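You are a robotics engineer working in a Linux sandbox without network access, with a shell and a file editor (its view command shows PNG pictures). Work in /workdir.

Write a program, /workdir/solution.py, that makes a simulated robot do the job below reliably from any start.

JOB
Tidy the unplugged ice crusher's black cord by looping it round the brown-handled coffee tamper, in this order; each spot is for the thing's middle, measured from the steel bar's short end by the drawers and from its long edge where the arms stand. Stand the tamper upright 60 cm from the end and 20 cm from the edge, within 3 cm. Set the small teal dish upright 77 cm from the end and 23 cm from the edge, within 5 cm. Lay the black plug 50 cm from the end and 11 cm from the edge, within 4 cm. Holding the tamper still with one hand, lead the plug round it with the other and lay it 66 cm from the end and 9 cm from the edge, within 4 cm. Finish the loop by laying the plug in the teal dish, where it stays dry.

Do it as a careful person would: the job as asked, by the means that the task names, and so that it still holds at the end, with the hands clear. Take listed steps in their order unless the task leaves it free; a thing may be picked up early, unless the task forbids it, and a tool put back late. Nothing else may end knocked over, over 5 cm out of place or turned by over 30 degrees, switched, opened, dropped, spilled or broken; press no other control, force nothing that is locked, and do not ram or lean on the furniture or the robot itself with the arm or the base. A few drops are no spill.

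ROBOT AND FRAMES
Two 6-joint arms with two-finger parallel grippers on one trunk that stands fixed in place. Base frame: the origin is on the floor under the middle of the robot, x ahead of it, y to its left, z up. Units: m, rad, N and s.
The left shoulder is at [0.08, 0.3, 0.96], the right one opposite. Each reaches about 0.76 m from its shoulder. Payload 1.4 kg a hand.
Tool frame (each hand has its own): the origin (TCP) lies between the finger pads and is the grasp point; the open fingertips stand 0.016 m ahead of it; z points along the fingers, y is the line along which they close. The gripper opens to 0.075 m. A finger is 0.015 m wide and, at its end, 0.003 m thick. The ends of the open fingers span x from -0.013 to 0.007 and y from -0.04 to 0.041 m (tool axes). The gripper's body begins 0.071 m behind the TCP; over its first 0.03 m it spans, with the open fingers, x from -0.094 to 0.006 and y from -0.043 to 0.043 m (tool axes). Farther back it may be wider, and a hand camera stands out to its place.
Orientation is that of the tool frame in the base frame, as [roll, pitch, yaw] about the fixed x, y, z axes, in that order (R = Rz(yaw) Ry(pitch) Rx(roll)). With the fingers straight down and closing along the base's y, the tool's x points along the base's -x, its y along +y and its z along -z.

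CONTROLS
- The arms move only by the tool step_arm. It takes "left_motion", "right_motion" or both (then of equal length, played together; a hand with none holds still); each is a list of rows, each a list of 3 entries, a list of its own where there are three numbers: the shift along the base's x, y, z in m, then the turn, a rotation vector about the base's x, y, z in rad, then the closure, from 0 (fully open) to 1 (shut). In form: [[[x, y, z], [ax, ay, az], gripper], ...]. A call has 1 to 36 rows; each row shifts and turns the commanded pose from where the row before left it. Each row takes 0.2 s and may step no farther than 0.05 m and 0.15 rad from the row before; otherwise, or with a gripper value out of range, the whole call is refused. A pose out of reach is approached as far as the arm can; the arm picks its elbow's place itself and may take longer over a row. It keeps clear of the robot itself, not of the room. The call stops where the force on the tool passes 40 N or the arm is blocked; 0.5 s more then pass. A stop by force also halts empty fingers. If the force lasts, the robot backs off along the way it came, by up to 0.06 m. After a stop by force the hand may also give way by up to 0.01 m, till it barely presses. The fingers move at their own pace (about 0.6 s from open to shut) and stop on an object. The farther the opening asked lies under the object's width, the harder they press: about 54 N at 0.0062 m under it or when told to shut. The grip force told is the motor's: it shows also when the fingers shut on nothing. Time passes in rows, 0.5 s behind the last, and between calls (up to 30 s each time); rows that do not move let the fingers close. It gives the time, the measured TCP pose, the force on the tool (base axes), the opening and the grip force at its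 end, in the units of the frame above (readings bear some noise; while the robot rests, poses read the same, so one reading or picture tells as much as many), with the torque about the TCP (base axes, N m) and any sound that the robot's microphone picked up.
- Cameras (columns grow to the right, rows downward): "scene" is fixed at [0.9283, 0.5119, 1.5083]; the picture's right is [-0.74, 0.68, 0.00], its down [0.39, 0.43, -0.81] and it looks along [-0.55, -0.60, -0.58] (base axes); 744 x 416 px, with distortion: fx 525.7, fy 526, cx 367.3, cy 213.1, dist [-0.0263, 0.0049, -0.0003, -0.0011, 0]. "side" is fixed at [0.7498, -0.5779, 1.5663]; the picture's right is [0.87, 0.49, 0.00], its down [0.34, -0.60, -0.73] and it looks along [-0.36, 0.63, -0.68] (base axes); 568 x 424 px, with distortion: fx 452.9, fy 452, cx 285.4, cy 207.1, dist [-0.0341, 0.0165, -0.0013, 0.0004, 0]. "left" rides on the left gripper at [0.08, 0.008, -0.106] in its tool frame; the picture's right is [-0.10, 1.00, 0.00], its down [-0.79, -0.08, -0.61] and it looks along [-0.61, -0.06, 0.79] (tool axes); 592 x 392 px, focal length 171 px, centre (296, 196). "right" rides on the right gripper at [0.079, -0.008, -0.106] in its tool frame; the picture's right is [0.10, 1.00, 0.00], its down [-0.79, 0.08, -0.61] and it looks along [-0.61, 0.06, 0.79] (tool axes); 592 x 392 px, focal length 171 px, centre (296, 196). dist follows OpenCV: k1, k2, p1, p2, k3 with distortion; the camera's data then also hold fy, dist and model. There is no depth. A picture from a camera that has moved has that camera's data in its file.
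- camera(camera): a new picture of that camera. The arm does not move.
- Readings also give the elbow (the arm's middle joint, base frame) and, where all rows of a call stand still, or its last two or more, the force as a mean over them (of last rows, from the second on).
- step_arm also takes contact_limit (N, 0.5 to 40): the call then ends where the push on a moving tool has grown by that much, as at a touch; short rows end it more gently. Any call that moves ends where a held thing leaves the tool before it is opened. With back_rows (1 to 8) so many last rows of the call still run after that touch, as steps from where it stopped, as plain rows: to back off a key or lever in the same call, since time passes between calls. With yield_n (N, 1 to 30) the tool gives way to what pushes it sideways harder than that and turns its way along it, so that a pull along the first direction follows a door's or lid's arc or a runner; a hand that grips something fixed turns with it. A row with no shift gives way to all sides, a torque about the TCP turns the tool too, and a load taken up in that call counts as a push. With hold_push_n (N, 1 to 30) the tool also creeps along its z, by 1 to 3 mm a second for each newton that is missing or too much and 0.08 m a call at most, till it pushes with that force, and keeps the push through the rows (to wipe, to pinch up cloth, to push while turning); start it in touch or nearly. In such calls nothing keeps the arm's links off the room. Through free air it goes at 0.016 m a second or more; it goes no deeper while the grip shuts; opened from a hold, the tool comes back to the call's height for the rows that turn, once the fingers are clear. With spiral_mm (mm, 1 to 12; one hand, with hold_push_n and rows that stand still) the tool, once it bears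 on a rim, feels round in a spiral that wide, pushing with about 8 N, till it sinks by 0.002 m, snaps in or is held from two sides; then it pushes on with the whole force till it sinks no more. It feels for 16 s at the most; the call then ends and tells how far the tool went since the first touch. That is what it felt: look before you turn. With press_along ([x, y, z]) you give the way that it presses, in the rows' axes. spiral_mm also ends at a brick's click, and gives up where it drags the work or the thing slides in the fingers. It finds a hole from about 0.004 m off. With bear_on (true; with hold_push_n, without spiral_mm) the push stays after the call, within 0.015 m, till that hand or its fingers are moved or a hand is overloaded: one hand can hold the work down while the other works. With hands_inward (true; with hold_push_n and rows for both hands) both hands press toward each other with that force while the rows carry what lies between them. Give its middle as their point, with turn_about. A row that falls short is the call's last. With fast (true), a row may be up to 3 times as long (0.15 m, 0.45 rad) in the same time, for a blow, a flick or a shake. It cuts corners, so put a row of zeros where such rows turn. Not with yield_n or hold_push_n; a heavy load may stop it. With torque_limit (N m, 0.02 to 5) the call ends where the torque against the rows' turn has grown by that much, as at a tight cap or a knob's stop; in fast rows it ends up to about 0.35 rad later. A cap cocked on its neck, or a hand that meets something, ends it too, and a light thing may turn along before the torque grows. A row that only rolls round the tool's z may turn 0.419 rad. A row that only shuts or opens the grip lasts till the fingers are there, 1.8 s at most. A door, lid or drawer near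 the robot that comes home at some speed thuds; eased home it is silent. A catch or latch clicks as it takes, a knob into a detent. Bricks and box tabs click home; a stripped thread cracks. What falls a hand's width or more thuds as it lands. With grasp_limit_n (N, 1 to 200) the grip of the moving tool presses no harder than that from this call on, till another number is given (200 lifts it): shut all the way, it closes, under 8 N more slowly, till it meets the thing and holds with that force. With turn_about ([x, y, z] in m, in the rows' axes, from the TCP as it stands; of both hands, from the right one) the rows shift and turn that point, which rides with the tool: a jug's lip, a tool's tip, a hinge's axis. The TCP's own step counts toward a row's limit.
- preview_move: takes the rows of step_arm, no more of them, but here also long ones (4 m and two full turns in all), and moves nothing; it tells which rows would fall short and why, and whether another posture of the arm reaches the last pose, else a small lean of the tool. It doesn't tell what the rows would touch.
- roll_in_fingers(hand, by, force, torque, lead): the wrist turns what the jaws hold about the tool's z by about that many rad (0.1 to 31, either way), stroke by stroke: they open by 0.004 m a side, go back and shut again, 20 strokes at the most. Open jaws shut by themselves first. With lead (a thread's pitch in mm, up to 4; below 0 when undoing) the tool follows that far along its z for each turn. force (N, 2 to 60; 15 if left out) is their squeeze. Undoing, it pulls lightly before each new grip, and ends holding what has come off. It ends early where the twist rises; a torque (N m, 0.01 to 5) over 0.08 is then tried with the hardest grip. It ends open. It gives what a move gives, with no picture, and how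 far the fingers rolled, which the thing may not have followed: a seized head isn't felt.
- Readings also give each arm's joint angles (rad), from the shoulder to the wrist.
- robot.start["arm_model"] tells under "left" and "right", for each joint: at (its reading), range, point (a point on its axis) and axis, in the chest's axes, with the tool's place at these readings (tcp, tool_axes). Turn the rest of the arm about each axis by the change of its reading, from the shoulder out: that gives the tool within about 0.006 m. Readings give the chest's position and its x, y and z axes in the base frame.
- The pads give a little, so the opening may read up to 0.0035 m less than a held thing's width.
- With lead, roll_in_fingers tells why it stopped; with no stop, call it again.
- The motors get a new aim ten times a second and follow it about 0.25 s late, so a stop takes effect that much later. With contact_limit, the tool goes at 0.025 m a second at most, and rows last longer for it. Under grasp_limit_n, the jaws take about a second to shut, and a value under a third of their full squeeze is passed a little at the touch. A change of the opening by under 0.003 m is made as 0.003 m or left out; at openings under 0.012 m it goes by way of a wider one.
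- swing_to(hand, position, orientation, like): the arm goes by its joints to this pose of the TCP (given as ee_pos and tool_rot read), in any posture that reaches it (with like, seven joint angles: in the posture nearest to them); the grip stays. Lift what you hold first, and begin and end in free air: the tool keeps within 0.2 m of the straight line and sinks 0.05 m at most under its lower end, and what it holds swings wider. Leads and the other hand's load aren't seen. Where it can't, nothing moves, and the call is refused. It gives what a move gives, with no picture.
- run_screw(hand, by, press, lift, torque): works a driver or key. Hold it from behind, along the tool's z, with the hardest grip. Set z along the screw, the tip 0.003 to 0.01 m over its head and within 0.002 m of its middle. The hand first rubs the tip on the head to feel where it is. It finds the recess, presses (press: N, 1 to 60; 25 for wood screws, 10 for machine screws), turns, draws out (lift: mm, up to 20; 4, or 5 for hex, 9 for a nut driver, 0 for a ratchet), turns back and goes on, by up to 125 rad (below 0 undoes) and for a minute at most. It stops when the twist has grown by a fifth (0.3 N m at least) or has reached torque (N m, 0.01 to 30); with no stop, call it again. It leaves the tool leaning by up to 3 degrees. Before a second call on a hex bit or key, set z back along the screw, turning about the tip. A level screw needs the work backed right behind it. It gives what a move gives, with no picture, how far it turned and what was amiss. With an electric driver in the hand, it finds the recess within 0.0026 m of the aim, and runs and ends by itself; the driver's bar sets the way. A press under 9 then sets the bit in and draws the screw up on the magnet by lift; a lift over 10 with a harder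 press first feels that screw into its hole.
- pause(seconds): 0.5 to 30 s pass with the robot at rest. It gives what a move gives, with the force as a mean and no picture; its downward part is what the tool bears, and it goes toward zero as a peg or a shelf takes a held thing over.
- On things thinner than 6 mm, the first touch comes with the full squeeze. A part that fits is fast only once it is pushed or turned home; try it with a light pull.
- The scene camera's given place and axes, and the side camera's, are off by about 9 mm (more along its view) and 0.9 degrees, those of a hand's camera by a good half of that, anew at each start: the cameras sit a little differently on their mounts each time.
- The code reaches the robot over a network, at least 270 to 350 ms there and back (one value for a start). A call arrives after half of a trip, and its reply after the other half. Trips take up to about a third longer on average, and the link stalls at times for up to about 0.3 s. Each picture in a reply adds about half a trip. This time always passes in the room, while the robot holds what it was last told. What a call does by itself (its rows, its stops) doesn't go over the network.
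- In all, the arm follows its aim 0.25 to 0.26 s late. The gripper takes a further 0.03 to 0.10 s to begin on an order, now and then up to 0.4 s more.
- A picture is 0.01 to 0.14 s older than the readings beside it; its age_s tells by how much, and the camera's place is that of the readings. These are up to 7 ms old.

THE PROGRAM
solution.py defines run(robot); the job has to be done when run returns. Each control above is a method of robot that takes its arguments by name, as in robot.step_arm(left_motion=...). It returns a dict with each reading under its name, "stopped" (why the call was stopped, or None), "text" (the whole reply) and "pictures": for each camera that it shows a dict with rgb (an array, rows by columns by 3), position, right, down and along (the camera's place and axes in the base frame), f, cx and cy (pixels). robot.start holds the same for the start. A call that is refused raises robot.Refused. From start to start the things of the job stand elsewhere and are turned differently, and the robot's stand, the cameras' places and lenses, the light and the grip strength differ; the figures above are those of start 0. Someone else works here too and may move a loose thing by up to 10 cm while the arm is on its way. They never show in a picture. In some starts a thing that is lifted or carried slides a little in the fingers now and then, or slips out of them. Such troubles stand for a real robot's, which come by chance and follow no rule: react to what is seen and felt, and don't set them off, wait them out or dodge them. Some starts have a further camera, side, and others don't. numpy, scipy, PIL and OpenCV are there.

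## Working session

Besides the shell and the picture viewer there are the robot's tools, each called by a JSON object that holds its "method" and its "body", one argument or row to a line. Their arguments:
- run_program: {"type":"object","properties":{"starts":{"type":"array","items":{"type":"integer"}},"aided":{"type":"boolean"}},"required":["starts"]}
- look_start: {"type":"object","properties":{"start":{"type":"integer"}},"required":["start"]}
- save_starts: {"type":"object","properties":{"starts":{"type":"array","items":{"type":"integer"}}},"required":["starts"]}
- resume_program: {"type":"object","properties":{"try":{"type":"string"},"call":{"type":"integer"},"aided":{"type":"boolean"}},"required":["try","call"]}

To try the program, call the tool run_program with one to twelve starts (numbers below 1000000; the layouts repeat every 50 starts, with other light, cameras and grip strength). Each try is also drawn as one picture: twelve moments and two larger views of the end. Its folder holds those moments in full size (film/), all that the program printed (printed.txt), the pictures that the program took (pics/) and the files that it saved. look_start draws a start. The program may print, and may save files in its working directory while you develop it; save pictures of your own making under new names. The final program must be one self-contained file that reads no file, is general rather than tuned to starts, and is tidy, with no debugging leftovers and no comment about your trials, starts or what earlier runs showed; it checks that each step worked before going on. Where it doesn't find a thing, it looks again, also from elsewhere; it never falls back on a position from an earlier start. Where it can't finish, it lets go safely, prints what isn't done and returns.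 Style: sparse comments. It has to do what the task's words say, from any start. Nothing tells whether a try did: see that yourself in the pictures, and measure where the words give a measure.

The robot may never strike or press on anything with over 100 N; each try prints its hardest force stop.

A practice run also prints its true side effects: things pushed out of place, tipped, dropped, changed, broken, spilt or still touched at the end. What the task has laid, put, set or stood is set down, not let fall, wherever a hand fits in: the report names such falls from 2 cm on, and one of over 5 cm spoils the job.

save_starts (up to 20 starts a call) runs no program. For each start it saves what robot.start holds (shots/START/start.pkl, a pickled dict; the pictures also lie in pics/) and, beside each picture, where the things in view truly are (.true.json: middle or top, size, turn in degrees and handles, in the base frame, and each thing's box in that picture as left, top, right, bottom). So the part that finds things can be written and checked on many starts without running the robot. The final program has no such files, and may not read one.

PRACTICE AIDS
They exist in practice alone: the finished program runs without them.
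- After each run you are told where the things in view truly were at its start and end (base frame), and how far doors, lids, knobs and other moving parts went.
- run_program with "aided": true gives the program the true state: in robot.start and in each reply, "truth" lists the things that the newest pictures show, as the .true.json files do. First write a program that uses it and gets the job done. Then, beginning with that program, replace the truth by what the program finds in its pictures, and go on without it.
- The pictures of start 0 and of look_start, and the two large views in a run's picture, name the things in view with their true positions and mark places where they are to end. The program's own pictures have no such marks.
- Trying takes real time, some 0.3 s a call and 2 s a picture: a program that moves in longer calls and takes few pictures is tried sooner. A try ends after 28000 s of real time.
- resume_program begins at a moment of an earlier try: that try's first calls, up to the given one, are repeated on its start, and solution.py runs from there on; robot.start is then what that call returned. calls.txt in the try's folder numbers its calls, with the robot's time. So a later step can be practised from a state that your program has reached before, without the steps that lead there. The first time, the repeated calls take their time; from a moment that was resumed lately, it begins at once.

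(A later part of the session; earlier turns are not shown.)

```bash
cd /workdir && cat src/e_view.py src/f_eyes.py | head -c 29500
```

```text
# ---------------------------------------------------------------- pictures

# One open finger in tool axes: its straight edges, and the corners of its bulk and of the gripper's body.
FINGER_EDGES = np.array([[(6, 37.5, 14), (12, 37.5, -40)], [(-9.5, 37.5, 8), (-39.5, 37.5, -35)],
                         [(6, 41, 14), (9, 43.4, -15)], [(9, 43.4, -15), (12, 50.3, -40)]]) / 1000
FINGER = np.array([(7, 37, 17), (-9, 37, 17), (7, 42, 17), (15, 37, -58), (-58, 37, -58), (15, 58, -58)]) / 1000
BODY = np.array([(x, y * side, z) for x, y, z in ((15, 58, -55), (30, 35, -105), (-58, 40, -62)) for side in (1, -1)]) / 1000
MIRROR = np.array([1, -1, 1])


def doubled(normals):
    x, y = np.moveaxis(unit(normals), -1, 0)
    return np.stack([x * x - y * y, 2 * x * y], -1)


class View:
    def __init__(self, picture):
        self.origin, self.f = np.array(picture["position"], float), picture["f"]
        self.axes = np.array([picture[key] for key in ("right", "down", "along")], float)
        self.centre = np.array([picture["cx"], picture["cy"]], float)
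        self.rgb = picture["rgb"]
        self.shade = np.log(cv2.GaussianBlur(self.rgb.astype(np.float32), (0, 0), 0.8) + 20)
        self.clear = np.ones(self.rgb.shape[:2], np.float32)
        detail = self.shade - 0.9 * cv2.GaussianBlur(self.shade, (0, 0), 3)
        dx, dy = cv2.Sobel(detail, -1, 1, 0) / 8, cv2.Sobel(detail, -1, 0, 1) / 8
        xx, yy, xy = (dx * dx).mean(2), (dy * dy).mean(2), (dx * dy).mean(2)
        # Edges by their doubled angle and by their way uphill, each as strong as the strongest near it.
        scale = (cv2.dilate(xx + yy, np.ones((5, 5))) + 0.022 ** 2)[..., None]
        uphill = np.dstack([dx.mean(2), dy.mean(2)])
        self.edges = np.dstack([xx - yy, 2 * xy, uphill * np.linalg.norm(uphill, axis=2, keepdims=True)]) / scale

    def blurred(self, pixels):
        return cv2.GaussianBlur(self.edges * self.clear[..., None], (0, 0), pixels)

    def scale(self, at):
        """Pixels to the metre at a place."""
        return self.f / max((at - self.origin) @ self.axes[2], 0.05)

    def project(self, points):
        local = (points - self.origin) @ self.axes.T
        return np.where(local[..., 2:] > 0.02, self.centre + self.f * local[..., :2] / np.maximum(local[..., 2:], 0.02), -1e4)

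    def rays(self, pixels):
        return unit((pixels - self.centre) / self.f @ self.axes[:2] + self.axes[2])

    @staticmethod
    def sample(image, pixels):
        flat = pixels.reshape(-1, 2).astype(np.float32)
        rows = np.resize(flat, (len(flat) // 1024 + 1, 1024, 2))
        values = cv2.remap(image, rows, None, cv2.INTER_LINEAR).reshape((-1,) + image.shape[2:])
        return values[:len(flat)].reshape(pixels.shape[:-1] + image.shape[2:])

    def straightness(self, points, edges):
        """How well rows of points along straight lines lie on edges of the picture, and how clear each point is."""
        pixels = self.project(points)
        along = doubled(np.gradient(pixels, axis=-2))
        return -(self.sample(edges, pixels)[..., :2] * along).sum(-1), self.sample(self.clear, pixels)

    def hide(self, corners):
        pixels = self.project(corners)
        hull = cv2.convexHull(np.round(pixels).astype(np.int32))
        if pixels.min() > -1e4:
            cv2.fillConvexPoly(self.clear, hull, 0)
            cv2.polylines(self.clear, [hull], True, 0, 3)

    def squaring(self, spread):
        """The turn of the camera that sets the room's straight lines along the base's axes, and how many agree."""
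        grey = 255 * ((cv2.cvtColor(self.rgb, cv2.COLOR_RGB2GRAY) + 4.0) / 259) ** 0.6
        ends = cv2.createLineSegmentDetector().detect(grey.astype(np.uint8))[0].reshape(-1, 2, 2)
        lengths = np.linalg.norm(ends[:, 0] - ends[:, 1], axis=1)
        keep = (lengths > 10) & (self.sample(self.clear, ends).mean(1) > 0.7)
        (first, last), lengths = self.rays(ends[keep].transpose(1, 0, 2)), lengths[keep]
        normals = unit(np.cross(first, last))
        slack = np.maximum(0.35 / lengths, 0.004)[:, None] * np.sqrt(np.maximum(1 - unit(first + last) ** 2, 0.02)) + 0.002

        def support(turns, blur):
            misses = (np.einsum("gij,nj->gni", turn(turns), normals) ** 2 / (slack ** 2 + blur ** 2)).min(-1)
            return np.exp(-misses / 2) @ np.minimum(lengths, 80) - 8 * (turns ** 2).sum(1) / spread ** 2

        turns = spread * grid(*[np.linspace(-2.5, 2.5, 11)] * 3)
        turns = turns[np.argsort(-support(turns, 0.3 * spread))[:5]]
        for guess in turns:
            for blur in np.geomspace(0.3 * spread, 0.001, 10):
                turned, variance = normals @ turn(guess).T, slack ** 2 + blur ** 2
                pick = np.arange(len(turned)), (turned ** 2 / variance).argmin(1)
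                slopes = np.cross(turned, np.eye(3)[pick[1]])
                weighted = slopes.T / variance[pick] / (1 + turned[pick] ** 2 / variance[pick] / 2) ** 2
                guess -= np.linalg.solve(weighted @ slopes + np.eye(3) / spread ** 2,
                                         weighted @ turned[pick] + guess / spread ** 2)
        agree = support(turns, 0.002)
        return turns[agree.argmax()], agree.max()

    def outline(self, parts, count=72):
        """Points along the outline of convex parts, their outward normals, and its length, all in pixels."""
        pixels = self.project(np.concatenate(parts))
        low, scale = pixels.min(0), 140 / max(np.ptp(pixels, axis=0).max(), 1)
        mask = np.zeros((146, 146), np.uint8)
        for part in np.split((((pixels - low) * scale + 3) * 16).astype(np.int32), np.cumsum([len(p) for p in parts[:-1]])):
            cv2.fillConvexPoly(mask, cv2.convexHull(part), 1, 8, 4)
        rim = max(cv2.findContours(mask, cv2.RETR_EXTERNAL, cv2.CHAIN_APPROX_NONE)[0], key=len)[:, 0]
        index = np.arange(count) * len(rim) // count + np.arange(-2, 3)[:, None]
        near = (rim[index % len(rim)] - 3) / scale + low
        along = near[3] + near[4] - near[0] - near[1]
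        return near[1:4].mean(0), unit(along[:, ::-1] * [-1, 1]), np.linalg.norm(along, axis=1).mean() * len(rim) / 6


class Camera:
    """A hand's camera. Its pictures show how it sits on the hand, and the bias of the arm's joints."""

    def __init__(self, arm, picture):
        self.arm, self.shift, self.fingers = arm, np.zeros(3), []
        self.errors, self.doubt = np.zeros(9), np.diag(np.radians([0.4, 0.2, 0.2, 3, 1.5, 2.6, 0.4, 0.4, 0.4]) ** 2)
        self.blank = self.in_tool(picture)
        self.seat(self.blank)
        self.hide_hand(self.blank)
        self.blank.clear = cv2.erode(self.blank.clear, np.ones((25, 25)), borderValue=0)

    def in_tool(self, picture):
        view, (p, R) = View(picture), self.arm.read
        view.origin, view.axes = (view.origin - p) @ R, view.axes @ R
        return view

    def seat(self, view):
        """Finds the camera's shift on its mount from where the open fingers show."""
        self.fingers.append(view.edges)
        sharp = np.mean(self.fingers, 0)
        soft = cv2.GaussianBlur(sharp, (0, 0), 2)
        ends = np.concatenate([FINGER_EDGES, FINGER_EDGES * MIRROR])
        points = np.linspace(ends[:, 0], ends[:, 1], 16, axis=1)
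        self.shift = np.zeros(3)
        for span, edges in ((0.016, soft), (0.003, soft), (0.0012, sharp)):
            shifts = self.shift + grid(*[np.linspace(-span, span, 11)] * 3)
            self.shift = shifts[view.straightness(points - shifts[:, None, None], edges)[0].sum((1, 2)).argmax()]

    def hide_hand(self, view):
        view.origin += self.shift
        finger = FINGER + [0, (self.arm.width - OPEN) / 2, 0]
        for part in (finger, finger * MIRROR, BODY):
            view.hide(part)

    def view(self, picture):
        arm, view = self.arm, self.in_tool(picture)
        if arm.width > OPEN - 0.002 and len(self.fingers) < 6:
            self.seat(view)
        self.hide_hand(view)
        mounted, R = view.axes, arm.pose[1]
        view.axes = mounted @ (R @ turn(self.errors[6:])).T
        slopes = np.hstack([arm.joint_axes().T, R])
        expected = slopes @ self.doubt @ slopes.T + 0.005 ** 2 * np.eye(3)
        turned, support = view.squaring(1.3 * np.sqrt(expected.diagonal().max()) + 0.005)
        gain = self.doubt @ slopes.T @ np.linalg.inv(expected + (0.01 * 500 / max(support, 1)) ** 2 * np.eye(3))
        self.errors = self.errors + gain @ turned
        self.doubt = self.doubt - gain @ slopes @ self.doubt + 0.0005 ** 2 * np.eye(9)
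        arm.set_bias(self.errors[:6])
        view.turned, view.support = turned, support  #DEV
        p, R = arm.pose
        view.origin, view.axes = p + R @ view.origin, view.axes @ turn(turned).T
        return view


# ---------------------------------------------------------------- finding things

def lathe(*profile):
    ring = heading(np.radians(np.arange(0, 360, 15)))
    rings = [(radius * ring + z * UP) / 1000 for z, radius in profile]
    return [np.vstack(pair) for pair in zip(rings, rings[1:])]


# The outlines of each round thing, as heights and radii in mm.
SHAPES = {"tamper": [lathe((13, 13), (40, 10), (69, 18.6), (88, 11)), lathe((0, 27.5), (13, 27.5))],
          "dish": [lathe((0, 29), (36, 45)), lathe((35.9, 45), (36, 45))],
          "jigger": [lathe((0, 21.5), (31, 12), (86, 24))]}
# How much redder than the top round it each one shows.
TINTS = {"tamper": (-0.3, 0.3), "dish": (-1.0, -0.15), "jigger": (0.25, 1.0)}
PLUG_BOX, PLUG_BEVEL = np.array([0.0143, 0.0164, 0.0086]), 0.003
PLUG_TURNS = Rotation.from_euler("ZXY", grid(np.arange(0, 360, 30), [-80, -55, -28, 0, 25], np.arange(0, 360, 30)), degrees=True).as_matrix()
# The straight edges of the crusher, from the middle of its front's foot.
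CRUSHER_EDGES = np.array([[(0, -85, z), (0, 85, z)] for z in (2, 16, 150, 230)]
                         + [[(0, y, z), (0, y, z + 120)] for y in (-89, 89) for z in (20, 160)]
                         + [[(5, y, z), (190, y, z)] for y in (-90, 90) for z in (2, 14)]) / 1000


def around(at, radius, step):
    places = at + grid(*[np.arange(-radius, radius + step / 2, step)] * 2, [0])
    return places[apart(places, at) < radius + step]


def bar_edge(view, starts, along):
    """The last of these parallel lines on the bar's top that is an edge."""
    fit, clear = view.straightness(starts[:, None] + np.linspace(0, 1, 120)[:, None] * along, view.edges)
    fit = (fit * clear).sum(1) / np.maximum(clear.sum(1), 40)
    peaks = np.flatnonzero((fit == ndimage.maximum_filter1d(fit, 7)) & (fit > np.maximum(0.7 * ndimage.maximum_filter1d(fit, 61), 0.31)))
    return starts[max(peaks[peaks > peaks[-1] - 9], key=fit.__getitem__)] if len(peaks) else None


def find_crusher(views, places):
    points = np.linspace(CRUSHER_EDGES[:, 0], CRUSHER_EDGES[:, 1], 10, axis=1)

    def scores(places, yaw, fields):
        fits = [view.straightness(places[:, None, None] + points @ yawed(yaw).T, edges) for view, edges in zip(views, fields)]
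        return sum((fit * clear).sum((1, 2)) for fit, clear in fits) / (sum(clear.sum((1, 2)) for _, clear in fits) + 40)

    near = around(places[scores(places, 0.0, [view.blurred(1.2) for view in views]).argmax()], 0.015, 0.002)
    fits = np.array([scores(near, yaw, [view.edges for view in views]) for yaw in np.radians(np.arange(-12, 13, 2))])
    return near[fits.max(0).argmax()], fits.max()


class Outline:
    """A shape's outlines in a view, pinned at its distance so that they can be tried at places near by."""

    def __init__(self, view, shape, at, axes=np.eye(3), count=72):
        shape = [[part @ axes.T + at for part in parts] for parts in shape]
        pixels, normals, lengths = zip(*(view.outline(parts, count // (1 + k)) for k, parts in enumerate(shape)))
        normals, middle = np.vstack(normals), np.concatenate(shape[0]).mean(0) - view.origin
        rays = view.rays(np.vstack(pixels) - 0.35 * normals)
        self.view, self.features = view, np.hstack([0.6 * doubled(normals), 0.4 * normals])
        self.points = view.origin + rays * (middle @ middle / (rays @ middle))[:, None] - at
        self.length = lengths[0] / view.scale(at)

    def fit(self, places, edges):
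        pixels = self.view.project(places[:, None] + self.points)
        clear = self.view.sample(self.view.clear, pixels)
        fit = np.einsum("pnk,nk->pn", self.view.sample(edges, pixels), self.features)
        return (fit * clear).sum(1) / np.maximum(clear.sum(1), 0.85 * len(self.points))


def sighted(view, at, across, deep, count):
    """Places round a point, spread across the line of sight and along it."""
    ray = unit(at - view.origin)
    side = unit(np.cross(ray, view.axes[1]))
    steps = grid(*[np.linspace(-across, across, count)] * 2, [-deep, 0, deep])
    return at + steps @ np.array([side, np.cross(ray, side), ray])


def redness(view, points):
    shade = view.sample(view.shade, view.project(points))
    return np.median(shade[:, 0] - shade[:, 1])


def find_round(view, name, places, step):
    """The best fit of a round thing's shape and colour at these places."""
    soft, scores = view.blurred(np.clip(0.002 * view.scale(places.mean(0)), 1, 2.5)), np.zeros(len(places))
    cells = np.floor(places / (14 * step)) @ [1, 1000, 0]
    for cell in np.unique(cells):
        inside = cells == cell
        scores[inside] = Outline(view, SHAPES[name], places[inside].mean(0), count=48).fit(places[inside], soft)
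    found = []
    for _ in range(5):
        at = places[scores.argmax()]
        scores[apart(places, at) < 0.02] = -1
        for across, edges in ((0.005, soft), (0.002, soft), (0.002, view.edges), (0.001, view.edges)):
            near = sighted(view, at, across, 1.5 * across, 7)
            fit = Outline(view, SHAPES[name], at).fit(near, edges) - 0.012 * ((near[:, 2] - TOP) / 0.003) ** 2
            at = near[fit.argmax()]
        ring = heading(np.radians(np.arange(0, 360, 20)))
        inner = 0.03 * ring + 0.034 * UP if name == "dish" else np.outer(np.linspace(0.04, 0.075, 9), UP)
        tint = redness(view, at + inner) - redness(view, at + 0.075 * ring)
        found.append((fit.max() - max(TINTS[name][0] - tint, tint - TINTS[name][1], 0), at))
    return max(found, key=lambda option: option[0])


class PlugModel:
    """The plug as rods: its body's bevelled edges, its pins, and the sleeve and cord that leave along -y."""

    def __init__(self):
        rods = []
        for along in range(3):
            for signs in grid([-1, 1], [-1, 1]):
                faces = np.delete(np.eye(3), along, 0) * signs[:, None]
                rods.append((faces.sum(0) * PLUG_BOX, np.eye(3)[along], PLUG_BOX[along] + 0.001, PLUG_BEVEL, faces, 4, 1, 1))
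        for side in (-1, 1):
            faces = np.zeros((2, 3))
            rods += [((x, 0, -0.022), side * UP, 0.009, 0.002, faces, 3, 1, 0) for x in (-0.0095, 0.0095)]
            rods += [((0, y, 0), (0, side, 0), 0.006, radius, faces, 2, 1, 1) for y, radius in ((-0.027, 0.0052), (-0.04, 0.0035))]
        points = [(middle + np.multiply(along, half * (2 * k + 1 - count) / count), along, radius, faces, weight * 2 * half / count, dark)
                  for middle, along, half, radius, faces, count, weight, dark in rods for k in range(count)]
        self.points, self.along, self.radii, self.faces, self.weights, self.dark = map(np.array, zip(*points))
        self.body = self.faces.any((1, 2))

    @staticmethod
    def height(axes):
        """The height of its middle when it rests in these attitudes."""
        up = axes[..., 2, :]
        return np.maximum(np.abs(up) @ PLUG_BOX + PLUG_BEVEL, 0.031 * up[..., 2] + 0.0105 * np.abs(up[..., 0]))

    def template(self, view, middles, axes):
        """Pixels on its edges in these poses, what the picture should show there, and their weights."""
        rays = unit(self.points - np.einsum("hij,hi->hj", axes, view.origin - middles)[:, None])
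        normals = np.cross(self.along, rays)
        seen = np.linalg.norm(normals, axis=-1)
        outward = self.faces.sum(1)
        normals *= np.where((normals * outward).sum(-1) < 0, -1, 1)[..., None] / np.maximum(seen, 1e-6)[..., None]
        facing = (np.einsum("nfk,hnk->hnf", self.faces, rays) < 0).sum(-1)
        points = self.points + np.where((facing == 2)[..., None], 0.7 * outward, normals) * self.radii[:, None]
        ends = (np.array([-1, 1])[:, None, None, None] * (PLUG_BOX + 0.002) - points) / np.where(rays == 0, 1e-9, rays)
        enters, leaves = ends.min(0).max(-1), ends.max(0).min(-1)
        shown = np.where(self.body, facing == 1, enters > leaves) * 1.0
        inner = np.where(self.body, 0.45 * (facing == 2), 0.6 * ((enters < leaves) & (enters > 0)))
        placed = middles[:, None] + points @ axes.transpose(0, 2, 1)
        pixels = view.project(placed)
        across = unit((view.project(placed + 0.001 * self.along @ axes.transpose(0, 2, 1)) - pixels)[..., ::-1] * [-1, 1])
        across *= np.sign((across * (view.project(placed + 0.001 * normals @ axes.transpose(0, 2, 1)) - pixels)).sum(-1))[..., None]
        dark, weights = (0.4 * shown * self.dark)[..., None], self.weights * seen * (shown + inner)
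        weights /= weights.sum(1, keepdims=True) ** 0.5 * 0.2 ** 0.5
        return pixels - 1.1 * dark * across, np.concatenate([(1 - dark) * doubled(across), dark * across], -1) * weights[..., None]


PLUG = PlugModel()


def blobs(view, edges, centres):
    """How much the picture shows a dark spot of the plug's size at these points."""
    sight = unit(centres - view.origin)
    side = unit(np.cross(sight, view.axes[1]))
    ring = heading(np.radians(np.arange(0, 360, 18)))[:, :2] @ np.stack([side, np.cross(sight, side)], 1)
    spokes = view.project(centres[:, None, None] + np.linspace(0.012, 0.028, 7)[:, None, None] * ring[:, None])
    uphill = (view.sample(edges, spokes)[..., 2:] * unit(spokes[:, -1:] - spokes[:, :1])).sum(-1).max(1)
    return np.sqrt(np.maximum(uphill, 0)).mean(1)


def rough_poses(view, edges, centre):
    """For each of the plug's attitudes, its best middle near the line of sight to a point, and the fit there."""
    pixels, features = PLUG.template(view, np.tile(centre, (len(PLUG_TURNS), 1)), PLUG_TURNS)
    rays = sighted(view, centre, 0.009, 0, 7)[::3] - view.origin
    stretch = np.clip((TOP + PLUG.height(PLUG_TURNS)[:, None] - view.origin[2]) / np.minimum(rays[:, 2], -0.01), 0.7, 1.5)
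    pixels = view.project(view.origin + rays)[:, None] + (pixels - view.project(centre))[:, None] / stretch[..., None, None]
    fits = np.einsum("hsnk,hnk->hs", view.sample(edges, pixels), features)
    pick = fits.argmax(1)
    return view.origin + stretch[np.arange(len(pick)), pick, None] * rays[pick], fits.max(1)


def find_plug(views, places, twist=None):
    """The best fit of the plug near these places in all views together: its score, its middle and its axes."""
    centres = places + 0.025 * UP
    soft = [view.blurred(np.clip(0.0016 * view.scale(centres.mean(0)), 0.8, 2.5)) for view in views]
    sharp = [view.blurred(0.5) for view in views]

    def pooled(values, middles):
        shown = sum(view.sample(view.clear, view.project(middles)) for view in views)
        return sum(values) / np.maximum(shown, min(len(views), 1.25))

    def likely(middles, axes):
        gap = (middles[:, 2] - PLUG.height(axes) - TOP) / 0.003
        odds = -0.022 * np.log1p(gap ** 2) - 0.004 * np.minimum(gap, 0) ** 2 + 0.05 * (np.minimum(axes[:, 2, 2], 0.7) - 0.7)
        return odds if twist is None else odds - 0.012 * np.minimum(wrap(bearing(-axes[..., 1]) - twist) ** 2 / 0.3, 4)

    def score(middles, axes, fields):
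        templates = [PLUG.template(view, middles, axes) for view in views]
        fits = [(view.sample(edges, pixels) * features).sum((1, 2)) for view, edges, (pixels, features) in zip(views, fields, templates)]
        return pooled(fits, middles) + likely(middles, axes)

    spots = pooled([blobs(view, edges, centres) for view, edges in zip(views, soft)], centres)
    sight = unit(centres - views[-1].origin) * np.linalg.norm(centres.mean(0) - views[-1].origin)
    options, best = [], spots.max()
    while len(options) < 4 * len(views) and spots.max() >= 0.7 * best:
        k = spots.argmax()
        spots[np.linalg.norm(sight - sight[k], axis=1) < 0.016] = -1
        for view, edges in zip(views, soft):
            middles, fits = rough_poses(view, edges, centres[k])
            order = np.argsort(-fits - likely(middles, PLUG_TURNS))[:40]
            options.append((middles[order], PLUG_TURNS[order]))
    middles, axes = map(np.concatenate, zip(*options))
    scores, rng = score(middles, axes, soft), np.random.default_rng(0)
    for keep, spread, fields in ((32, 1.0, soft), (20, 0.7, soft), (10, 0.5, sharp), (4, 0.25, sharp)):
        order = np.argsort(-scores)[:keep]
        middles, axes = middles[order], axes[order]
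        for _ in range(5):
            steps = spread * rng.normal(size=(keep, 30, 7)) * (rng.random((keep, 30, 7)) < 0.5) * (np.arange(30) > 0)[:, None]
            deeper = 0.04 * steps[..., 3:4] * (middles - views[rng.integers(len(views))].origin)[:, None]
            tried = (middles[:, None] + 0.0015 * steps[..., :3] + deeper).reshape(-1, 3)
            turned = (turn(0.15 * steps[..., 4:]) @ axes[:, None]).reshape(-1, 3, 3)
            fits = score(tried, turned, fields)
            pick = fits.reshape(keep, 30).argmax(1) + 30 * np.arange(keep)
            scores, middles, axes = fits[pick], tried[pick], turned[pick]
    return scores.max(), middles[scores.argmax()], axes[scores.argmax()]


def darker(view, points, along):
    """How much these points look like a dark cord that runs this way, from about 0 to 1."""
    across = np.cross(along, unit(points - view.origin))
    pixels = view.project(points)
    aside = view.project(points + 0.0065 * unit(across)) - pixels
    aside *= np.maximum(2.6 / np.maximum(np.linalg.norm(aside, axis=-1, keepdims=True), 0.1), 1)
    middle, *sides = view.sample(view.shade[..., 1], np.array([pixels, pixels + aside, pixels - aside]))
    depth, clear = np.minimum(*sides) - middle, view.sample(view.clear, pixels)
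    seen = np.maximum(depth / (np.abs(depth) + 0.1), -0.2) * np.minimum(1.4 * np.linalg.norm(across, axis=-1), 1)
    return clear * seen + (1 - clear) * 0.25


def trace_cord(views, plug, anchor):
    """The cord's likeliest course from the plug's middle to the crusher, and how well the pictures bear it out."""
    step, bends = CORD / LINKS, grid([-0.55, -0.33, -0.15, 0, 0.15, 0.33, 0.55], [-0.3, 0, 0.3])
    ways = -pointing(*np.radians(grid(np.arange(0, 360, 8), np.arange(0, 125, 12)).T))[..., 2]
    points, scores = plug + RELIEF * ways, np.zeros(len(ways))
    history = [(np.zeros(len(ways), int), points)]
    for left in step * np.arange(LINKS)[::-1]:
        side = unit(np.cross(UP, ways + 1e-6))
        turned = unit(ways[:, None] + bends @ np.stack([side, np.cross(ways, side)], 1))
        turned[..., 2] = np.maximum(turned[..., 2], np.minimum(TOP + 0.0035 - points[:, 2:], 0) / step)
        came, turned = np.repeat(np.arange(len(ways)), len(bends)), unit(turned.reshape(-1, 3))
        ends = points[came] + step * turned
        gains = np.mean([darker(view, ends - share * step * turned, turned) for view in views for share in (0, 0.5)], 0)
        gains = np.minimum(gains, np.where((ends[:, 0] > anchor[0] - 0.012) & (np.abs(ends[:, 1] - anchor[1] - 0.07) < 0.09), 0.2, 1))
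        scores = scores[came] + gains - 1.0 * ((turned - ways[came]) ** 2).sum(1) - 2 * np.minimum(ends[:, 2] - TOP, 0.08)
        last = min(left, 0.03)
        short = np.linalg.norm(anchor - [last, 0, 0] - ends, axis=1) - (left - last)
        promise = scores - 120 * np.maximum(short - 0.012, 0) + 2 * turned[:, 0] * (left < 0.02)
        order = np.argsort(-promise)[:12000]
        cells = np.round(np.c_[ends[order] / [0.004, 0.004, 0.008], 3 * turned[order]]) @ (211.0 ** np.arange(6))
        order = order[np.sort(np.unique(cells, return_index=True)[1])[:2000]]
        points, ways, scores = ends[order], turned[order], scores[order]
        history.append((came[order], points))
    k, course = 0, []
    for came, points in reversed(history):
        course.append(points[k])
        k = came[k]
    return np.array(course + [plug]), (promise.max() - 2) / LINKS


# The scores from which a fit counts.
SURE = {"tamper": 0.25, "dish": 0.22, "jigger": 0.3, "plug": 0.3, "crusher": 0.12, "cord": 0.42}
BALL = unit(grid(*[[-1.0, 0, 1]] * 3))


class Eyes:
    def __init__(self, rig, plan):
        self.rig, self.plan, self.world, self.things = rig, plan, plan.world, plan.world.things
        self.cameras = {arm: Camera(arm, rig.robot.start["pictures"][side]) for side, arm in rig.arms.items()}
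        LOG("start", None, 0, rig.robot.start)  #DEV

    def view(self, arm):
        view = self.cameras[arm].view(self.rig.picture(arm.side))
        mate = self.rig.arms[SIDES[arm.side == "left"]]
        for centre, radius in zip(*mate.balls(*mate.pose, mate.width)):
            view.hide(centre + 0.85 * radius * BALL)
        KEEP(view, arm)  #DEV
        return view

    def without(self, view, names):
        view = copy.copy(view)
        view.clear = view.clear.copy()
        for name in self.things.keys() & names:
            for part in sum(SHAPES[name], []):
                view.hide(part + self.things[name].at)
        return view

    def vantage(self, arm, points, far, had=()):
        """A pose from which the hand's camera looks steeply down on these points, apart from the views it has had."""
        at, camera = points.mean(0), self.cameras[arm]
        swing, steep = np.radians(grid(np.arange(-80, 81, 16), np.arange(8, 66, 7))).T
        tilt, lean, roll = np.radians(grid(np.arange(4, 61, 8), (-24, 0, 24), np.arange(-100, 101, 20))).T
        lens = at - far * pointing(bearing(at - arm.base) + swing, steep)[..., 2]
        R = yawed(bearing(lens - arm.base))[:, None] @ (pointing(0.0, tilt) @ turn(np.outer(lean, [1, 0, 0])) @ yawed(roll))
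        p = lens[:, None] - apply(R, camera.blank.origin)
        cost = 2.5 * steep ** 2 + 30 * np.maximum(lens[:, 0] - self.world.crusher[0] + 0.08, 0)
        for view in had:
            cost += 2 * np.exp(-(np.linalg.norm(lens - view.origin, axis=1) / (0.28 * far)) ** 2)
        mate = self.rig.arms[SIDES[arm.side == "left"]]
        centres, radii = mate.balls(*mate.pose, mate.width)
        line_of_sight = np.linspace(at, lens, 12, axis=1).reshape(-1, 3)
        cost += 60 * np.maximum(0.03 - (distance.cdist(line_of_sight, centres) - radii).min(1).reshape(-1, 12).min(1), 0)
        cost = cost[:, None] + 0.12 * roll ** 2 + lean ** 2 + 60 * np.maximum(TOP + 0.11 - p[..., 2], 0)
        live = (arm.joints(p, R)[1] > 0) & (cost < cost.min() + 8)
        p, R, cost = p[live], R[live], cost[live]
        cost += 22 * (1 - camera.blank.sample(camera.blank.clear, camera.blank.project((points - p[:, None]) @ R)).mean(1))
        order = np.argsort(cost)[:2500]
        p, R, cost = p[order], R[order], cost[order] + self.plan.strain(arm, p[order], R[order], OPEN)
        if cost.min(initial=np.inf) < 9 or far > 0.6:
            return p[cost.argmin()], R[cost.argmin()]
        return self.vantage(arm, points, far + 0.05, had)

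    def places(self, view, near, radius):
        """Places on the bar within a radius that this view looks down on, and their spacing."""
        step = np.clip(0.011 * np.linalg.norm(near - view.origin), 0.0025, 0.005)
        places = around(np.r_[near[:2], TOP], radius, step)
        return places[(places[:, 0] > self.world.lip - 0.01) & (self.world.off_crusher(places) > 0.012)
                      & (unit(places - view.origin)[:, 2] < -0.33)
                      & (np.abs(view.project(places + 0.025 * UP) - view.centre) < view.centre).all(1)], step

    def sight(self, views, name, near, radius, twist=None):
        """The best fit of a thing within a radius of a place: of a round thing in the last view, of the plug in all."""
        view = views[-1]
        places, step = self.places(view, near, radius)
        if name == "plug":
            places = places[(apart(places, self.things["dish"].at) > 0.04) & (apart(places, self.things["tamper"].at) > 0.04)]
        if not len(places):
            return Thing(name, near, 0.0)
        if name != "plug":
            score, at = find_round(view, name, places, step)
            return Thing(name, np.r_[at[:2] - 0.0025 * unit(at - view.origin)[:2], TOP], score)
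        score, middle, axes = find_plug([self.without(view, {"tamper", "jigger"}) for view in views], places, twist)
        middle = middle - 0.002 * unit(middle - view.origin)
        twist = bearing(-axes[:, 1]) if twist is None else twist + wrap(bearing(-axes[:, 1]) - twist)
        return Thing(name, np.r_[middle[:2] - 0.0095 * axes[:2, 2], TOP], score + 0.08 * (len(views) > 1), middle, axes, twist)

    def update(self, views, name, radius):
        """Looks for a thing where it should be, then farther off; tells whether it is seen."""
        old = self.things[name]
        found = self.sight(views, name, old.at, 0.035, old.twist)
        found.score += 0.05 * (apart(found.at, old.at) < 0.014)
        if found.score < SURE[name] + 0.08:
            found = max(found, self.sight(views, name, old.at, radius, old.twist), key=lambda thing: thing.score)
        SAW(found, old)  #DEV
        if found.score > SURE[name]:
            self.things[name] = found
            if name 
```

```bash
cd /workdir && cat src/e_view.py src/f_eyes.py | tail -c +29501
```

```text
== "plug" and apart(found.at, old.at) > 0.025:
                self.world.cord = None
        return found.score > SURE[name]

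    def survey(self, views, corner):
        """Finds the bar's edges and what stands on it in a view from each hand and one of its corner; names what is missing."""
        world = self.world
        lips = [bar_edge(view, grid(np.arange(0.2, 0.62, 0.001), [view.origin[1] - 0.3], [TOP]), [0, 0.6, 0]) for view in views + [corner]]
        NOTE("lips", lips)  #DEV
        lips = np.array([lip[0] for lip in lips if lip is not None])
        agreeing = (np.abs(lips[:, None] - lips) < 0.015).sum(1) > 1
        if not agreeing.any():
            return "bar's long edge"
        world.lip = lips[agreeing].mean()
        end = bar_edge(corner, grid([world.lip + 0.02], np.arange(-1, -0.3, 0.001), [TOP]), [0.4, 0, 0])
        if end is None:
            return "bar's short end"
        world.end = end[1]
        if _TRUTH: NOTE("edges err", (1000 * (np.array([world.lip + 0.36, world.end + 1.143]) - _TRUTH["steel bar top"]["top"][:2])).round())  #DEV
        crusher, score = find_crusher(views, world.spot((0, 0)) + grid(np.arange(0.1, 0.55, 0.005), np.arange(0.2, 1.1, 0.005), [0]))
        if score < SURE["crusher"]:
            return "ice crusher"
        world.crusher = crusher
        for name in SHAPES:
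            for view in views:
                found = self.sight([view], name, np.r_[world.lip + 0.1, view.origin[1], TOP], 0.42)
                if found.score > (self.things[name].score if name in self.things else SURE[name]):
                    self.things[name] = found
            if name in self.things: SAW(self.things[name], None)  #DEV
        return next((name for name in SHAPES if name not in self.things), None)

    def follow_cord(self, views, radius):
        """Finds the plug and the cord's course to it; tells whether the pictures bear them out."""
        world, first = self.world, "plug" not in self.things
        world.cord = None
        if first:
            plug = self.sight(views, "plug", world.anchor, CORD + 0.05)
            plug.twist = 1.4 + wrap((plug.twist or 0) - 1.4)
            SAW(plug, None)  #DEV
            if plug.score < SURE["plug"]:
                return False
            self.things["plug"] = plug
        elif not self.update(views, "plug", radius):
            return False
        plug = self.things["plug"]
        course, support = trace_cord([self.without(view, SHAPES) for view in views], plug.middle, world.anchor)
        twist = winding(course)
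        NOTE("cord", round(support, 2), round(np.degrees(twist)), "plug", round(np.degrees(plug.twist)))  #DEV
        SAW(plug, None, course)  #DEV
        overrules = not first and abs(twist - plug.twist) > np.pi
        if support < SURE["cord"] + 0.08 * overrules or not -3 < twist < 6.8:
            return False
        if abs(wrap(plug.twist - twist)) > 0.8:
            plug = self.sight(views, "plug", plug.at, 0.015, twist)
        plug.twist = twist + wrap(plug.twist - twist)
        self.things["plug"], world.cord = plug, course
        return True

    def in_dish(self, views):
        """Whether the cord runs in over the dish's rim."""
        dish, views = self.things["dish"].at, [self.without(view, SHAPES) for view in views]
        course, support = trace_cord(views, dish + 0.025 * UP, self.world.anchor)
        self.world.cord = course if support > SURE["cord"] else None
        near, along = np.abs(apart(course, dish) - 0.068) < 0.023, unit(np.gradient(course, axis=0))
        NOTE("rim", np.mean([darker(view, course[near], along[near]) for view in views]), support)  #DEV
        return np.mean([darker(view, course[near], along[near]) for view in views]) > 0.48
```

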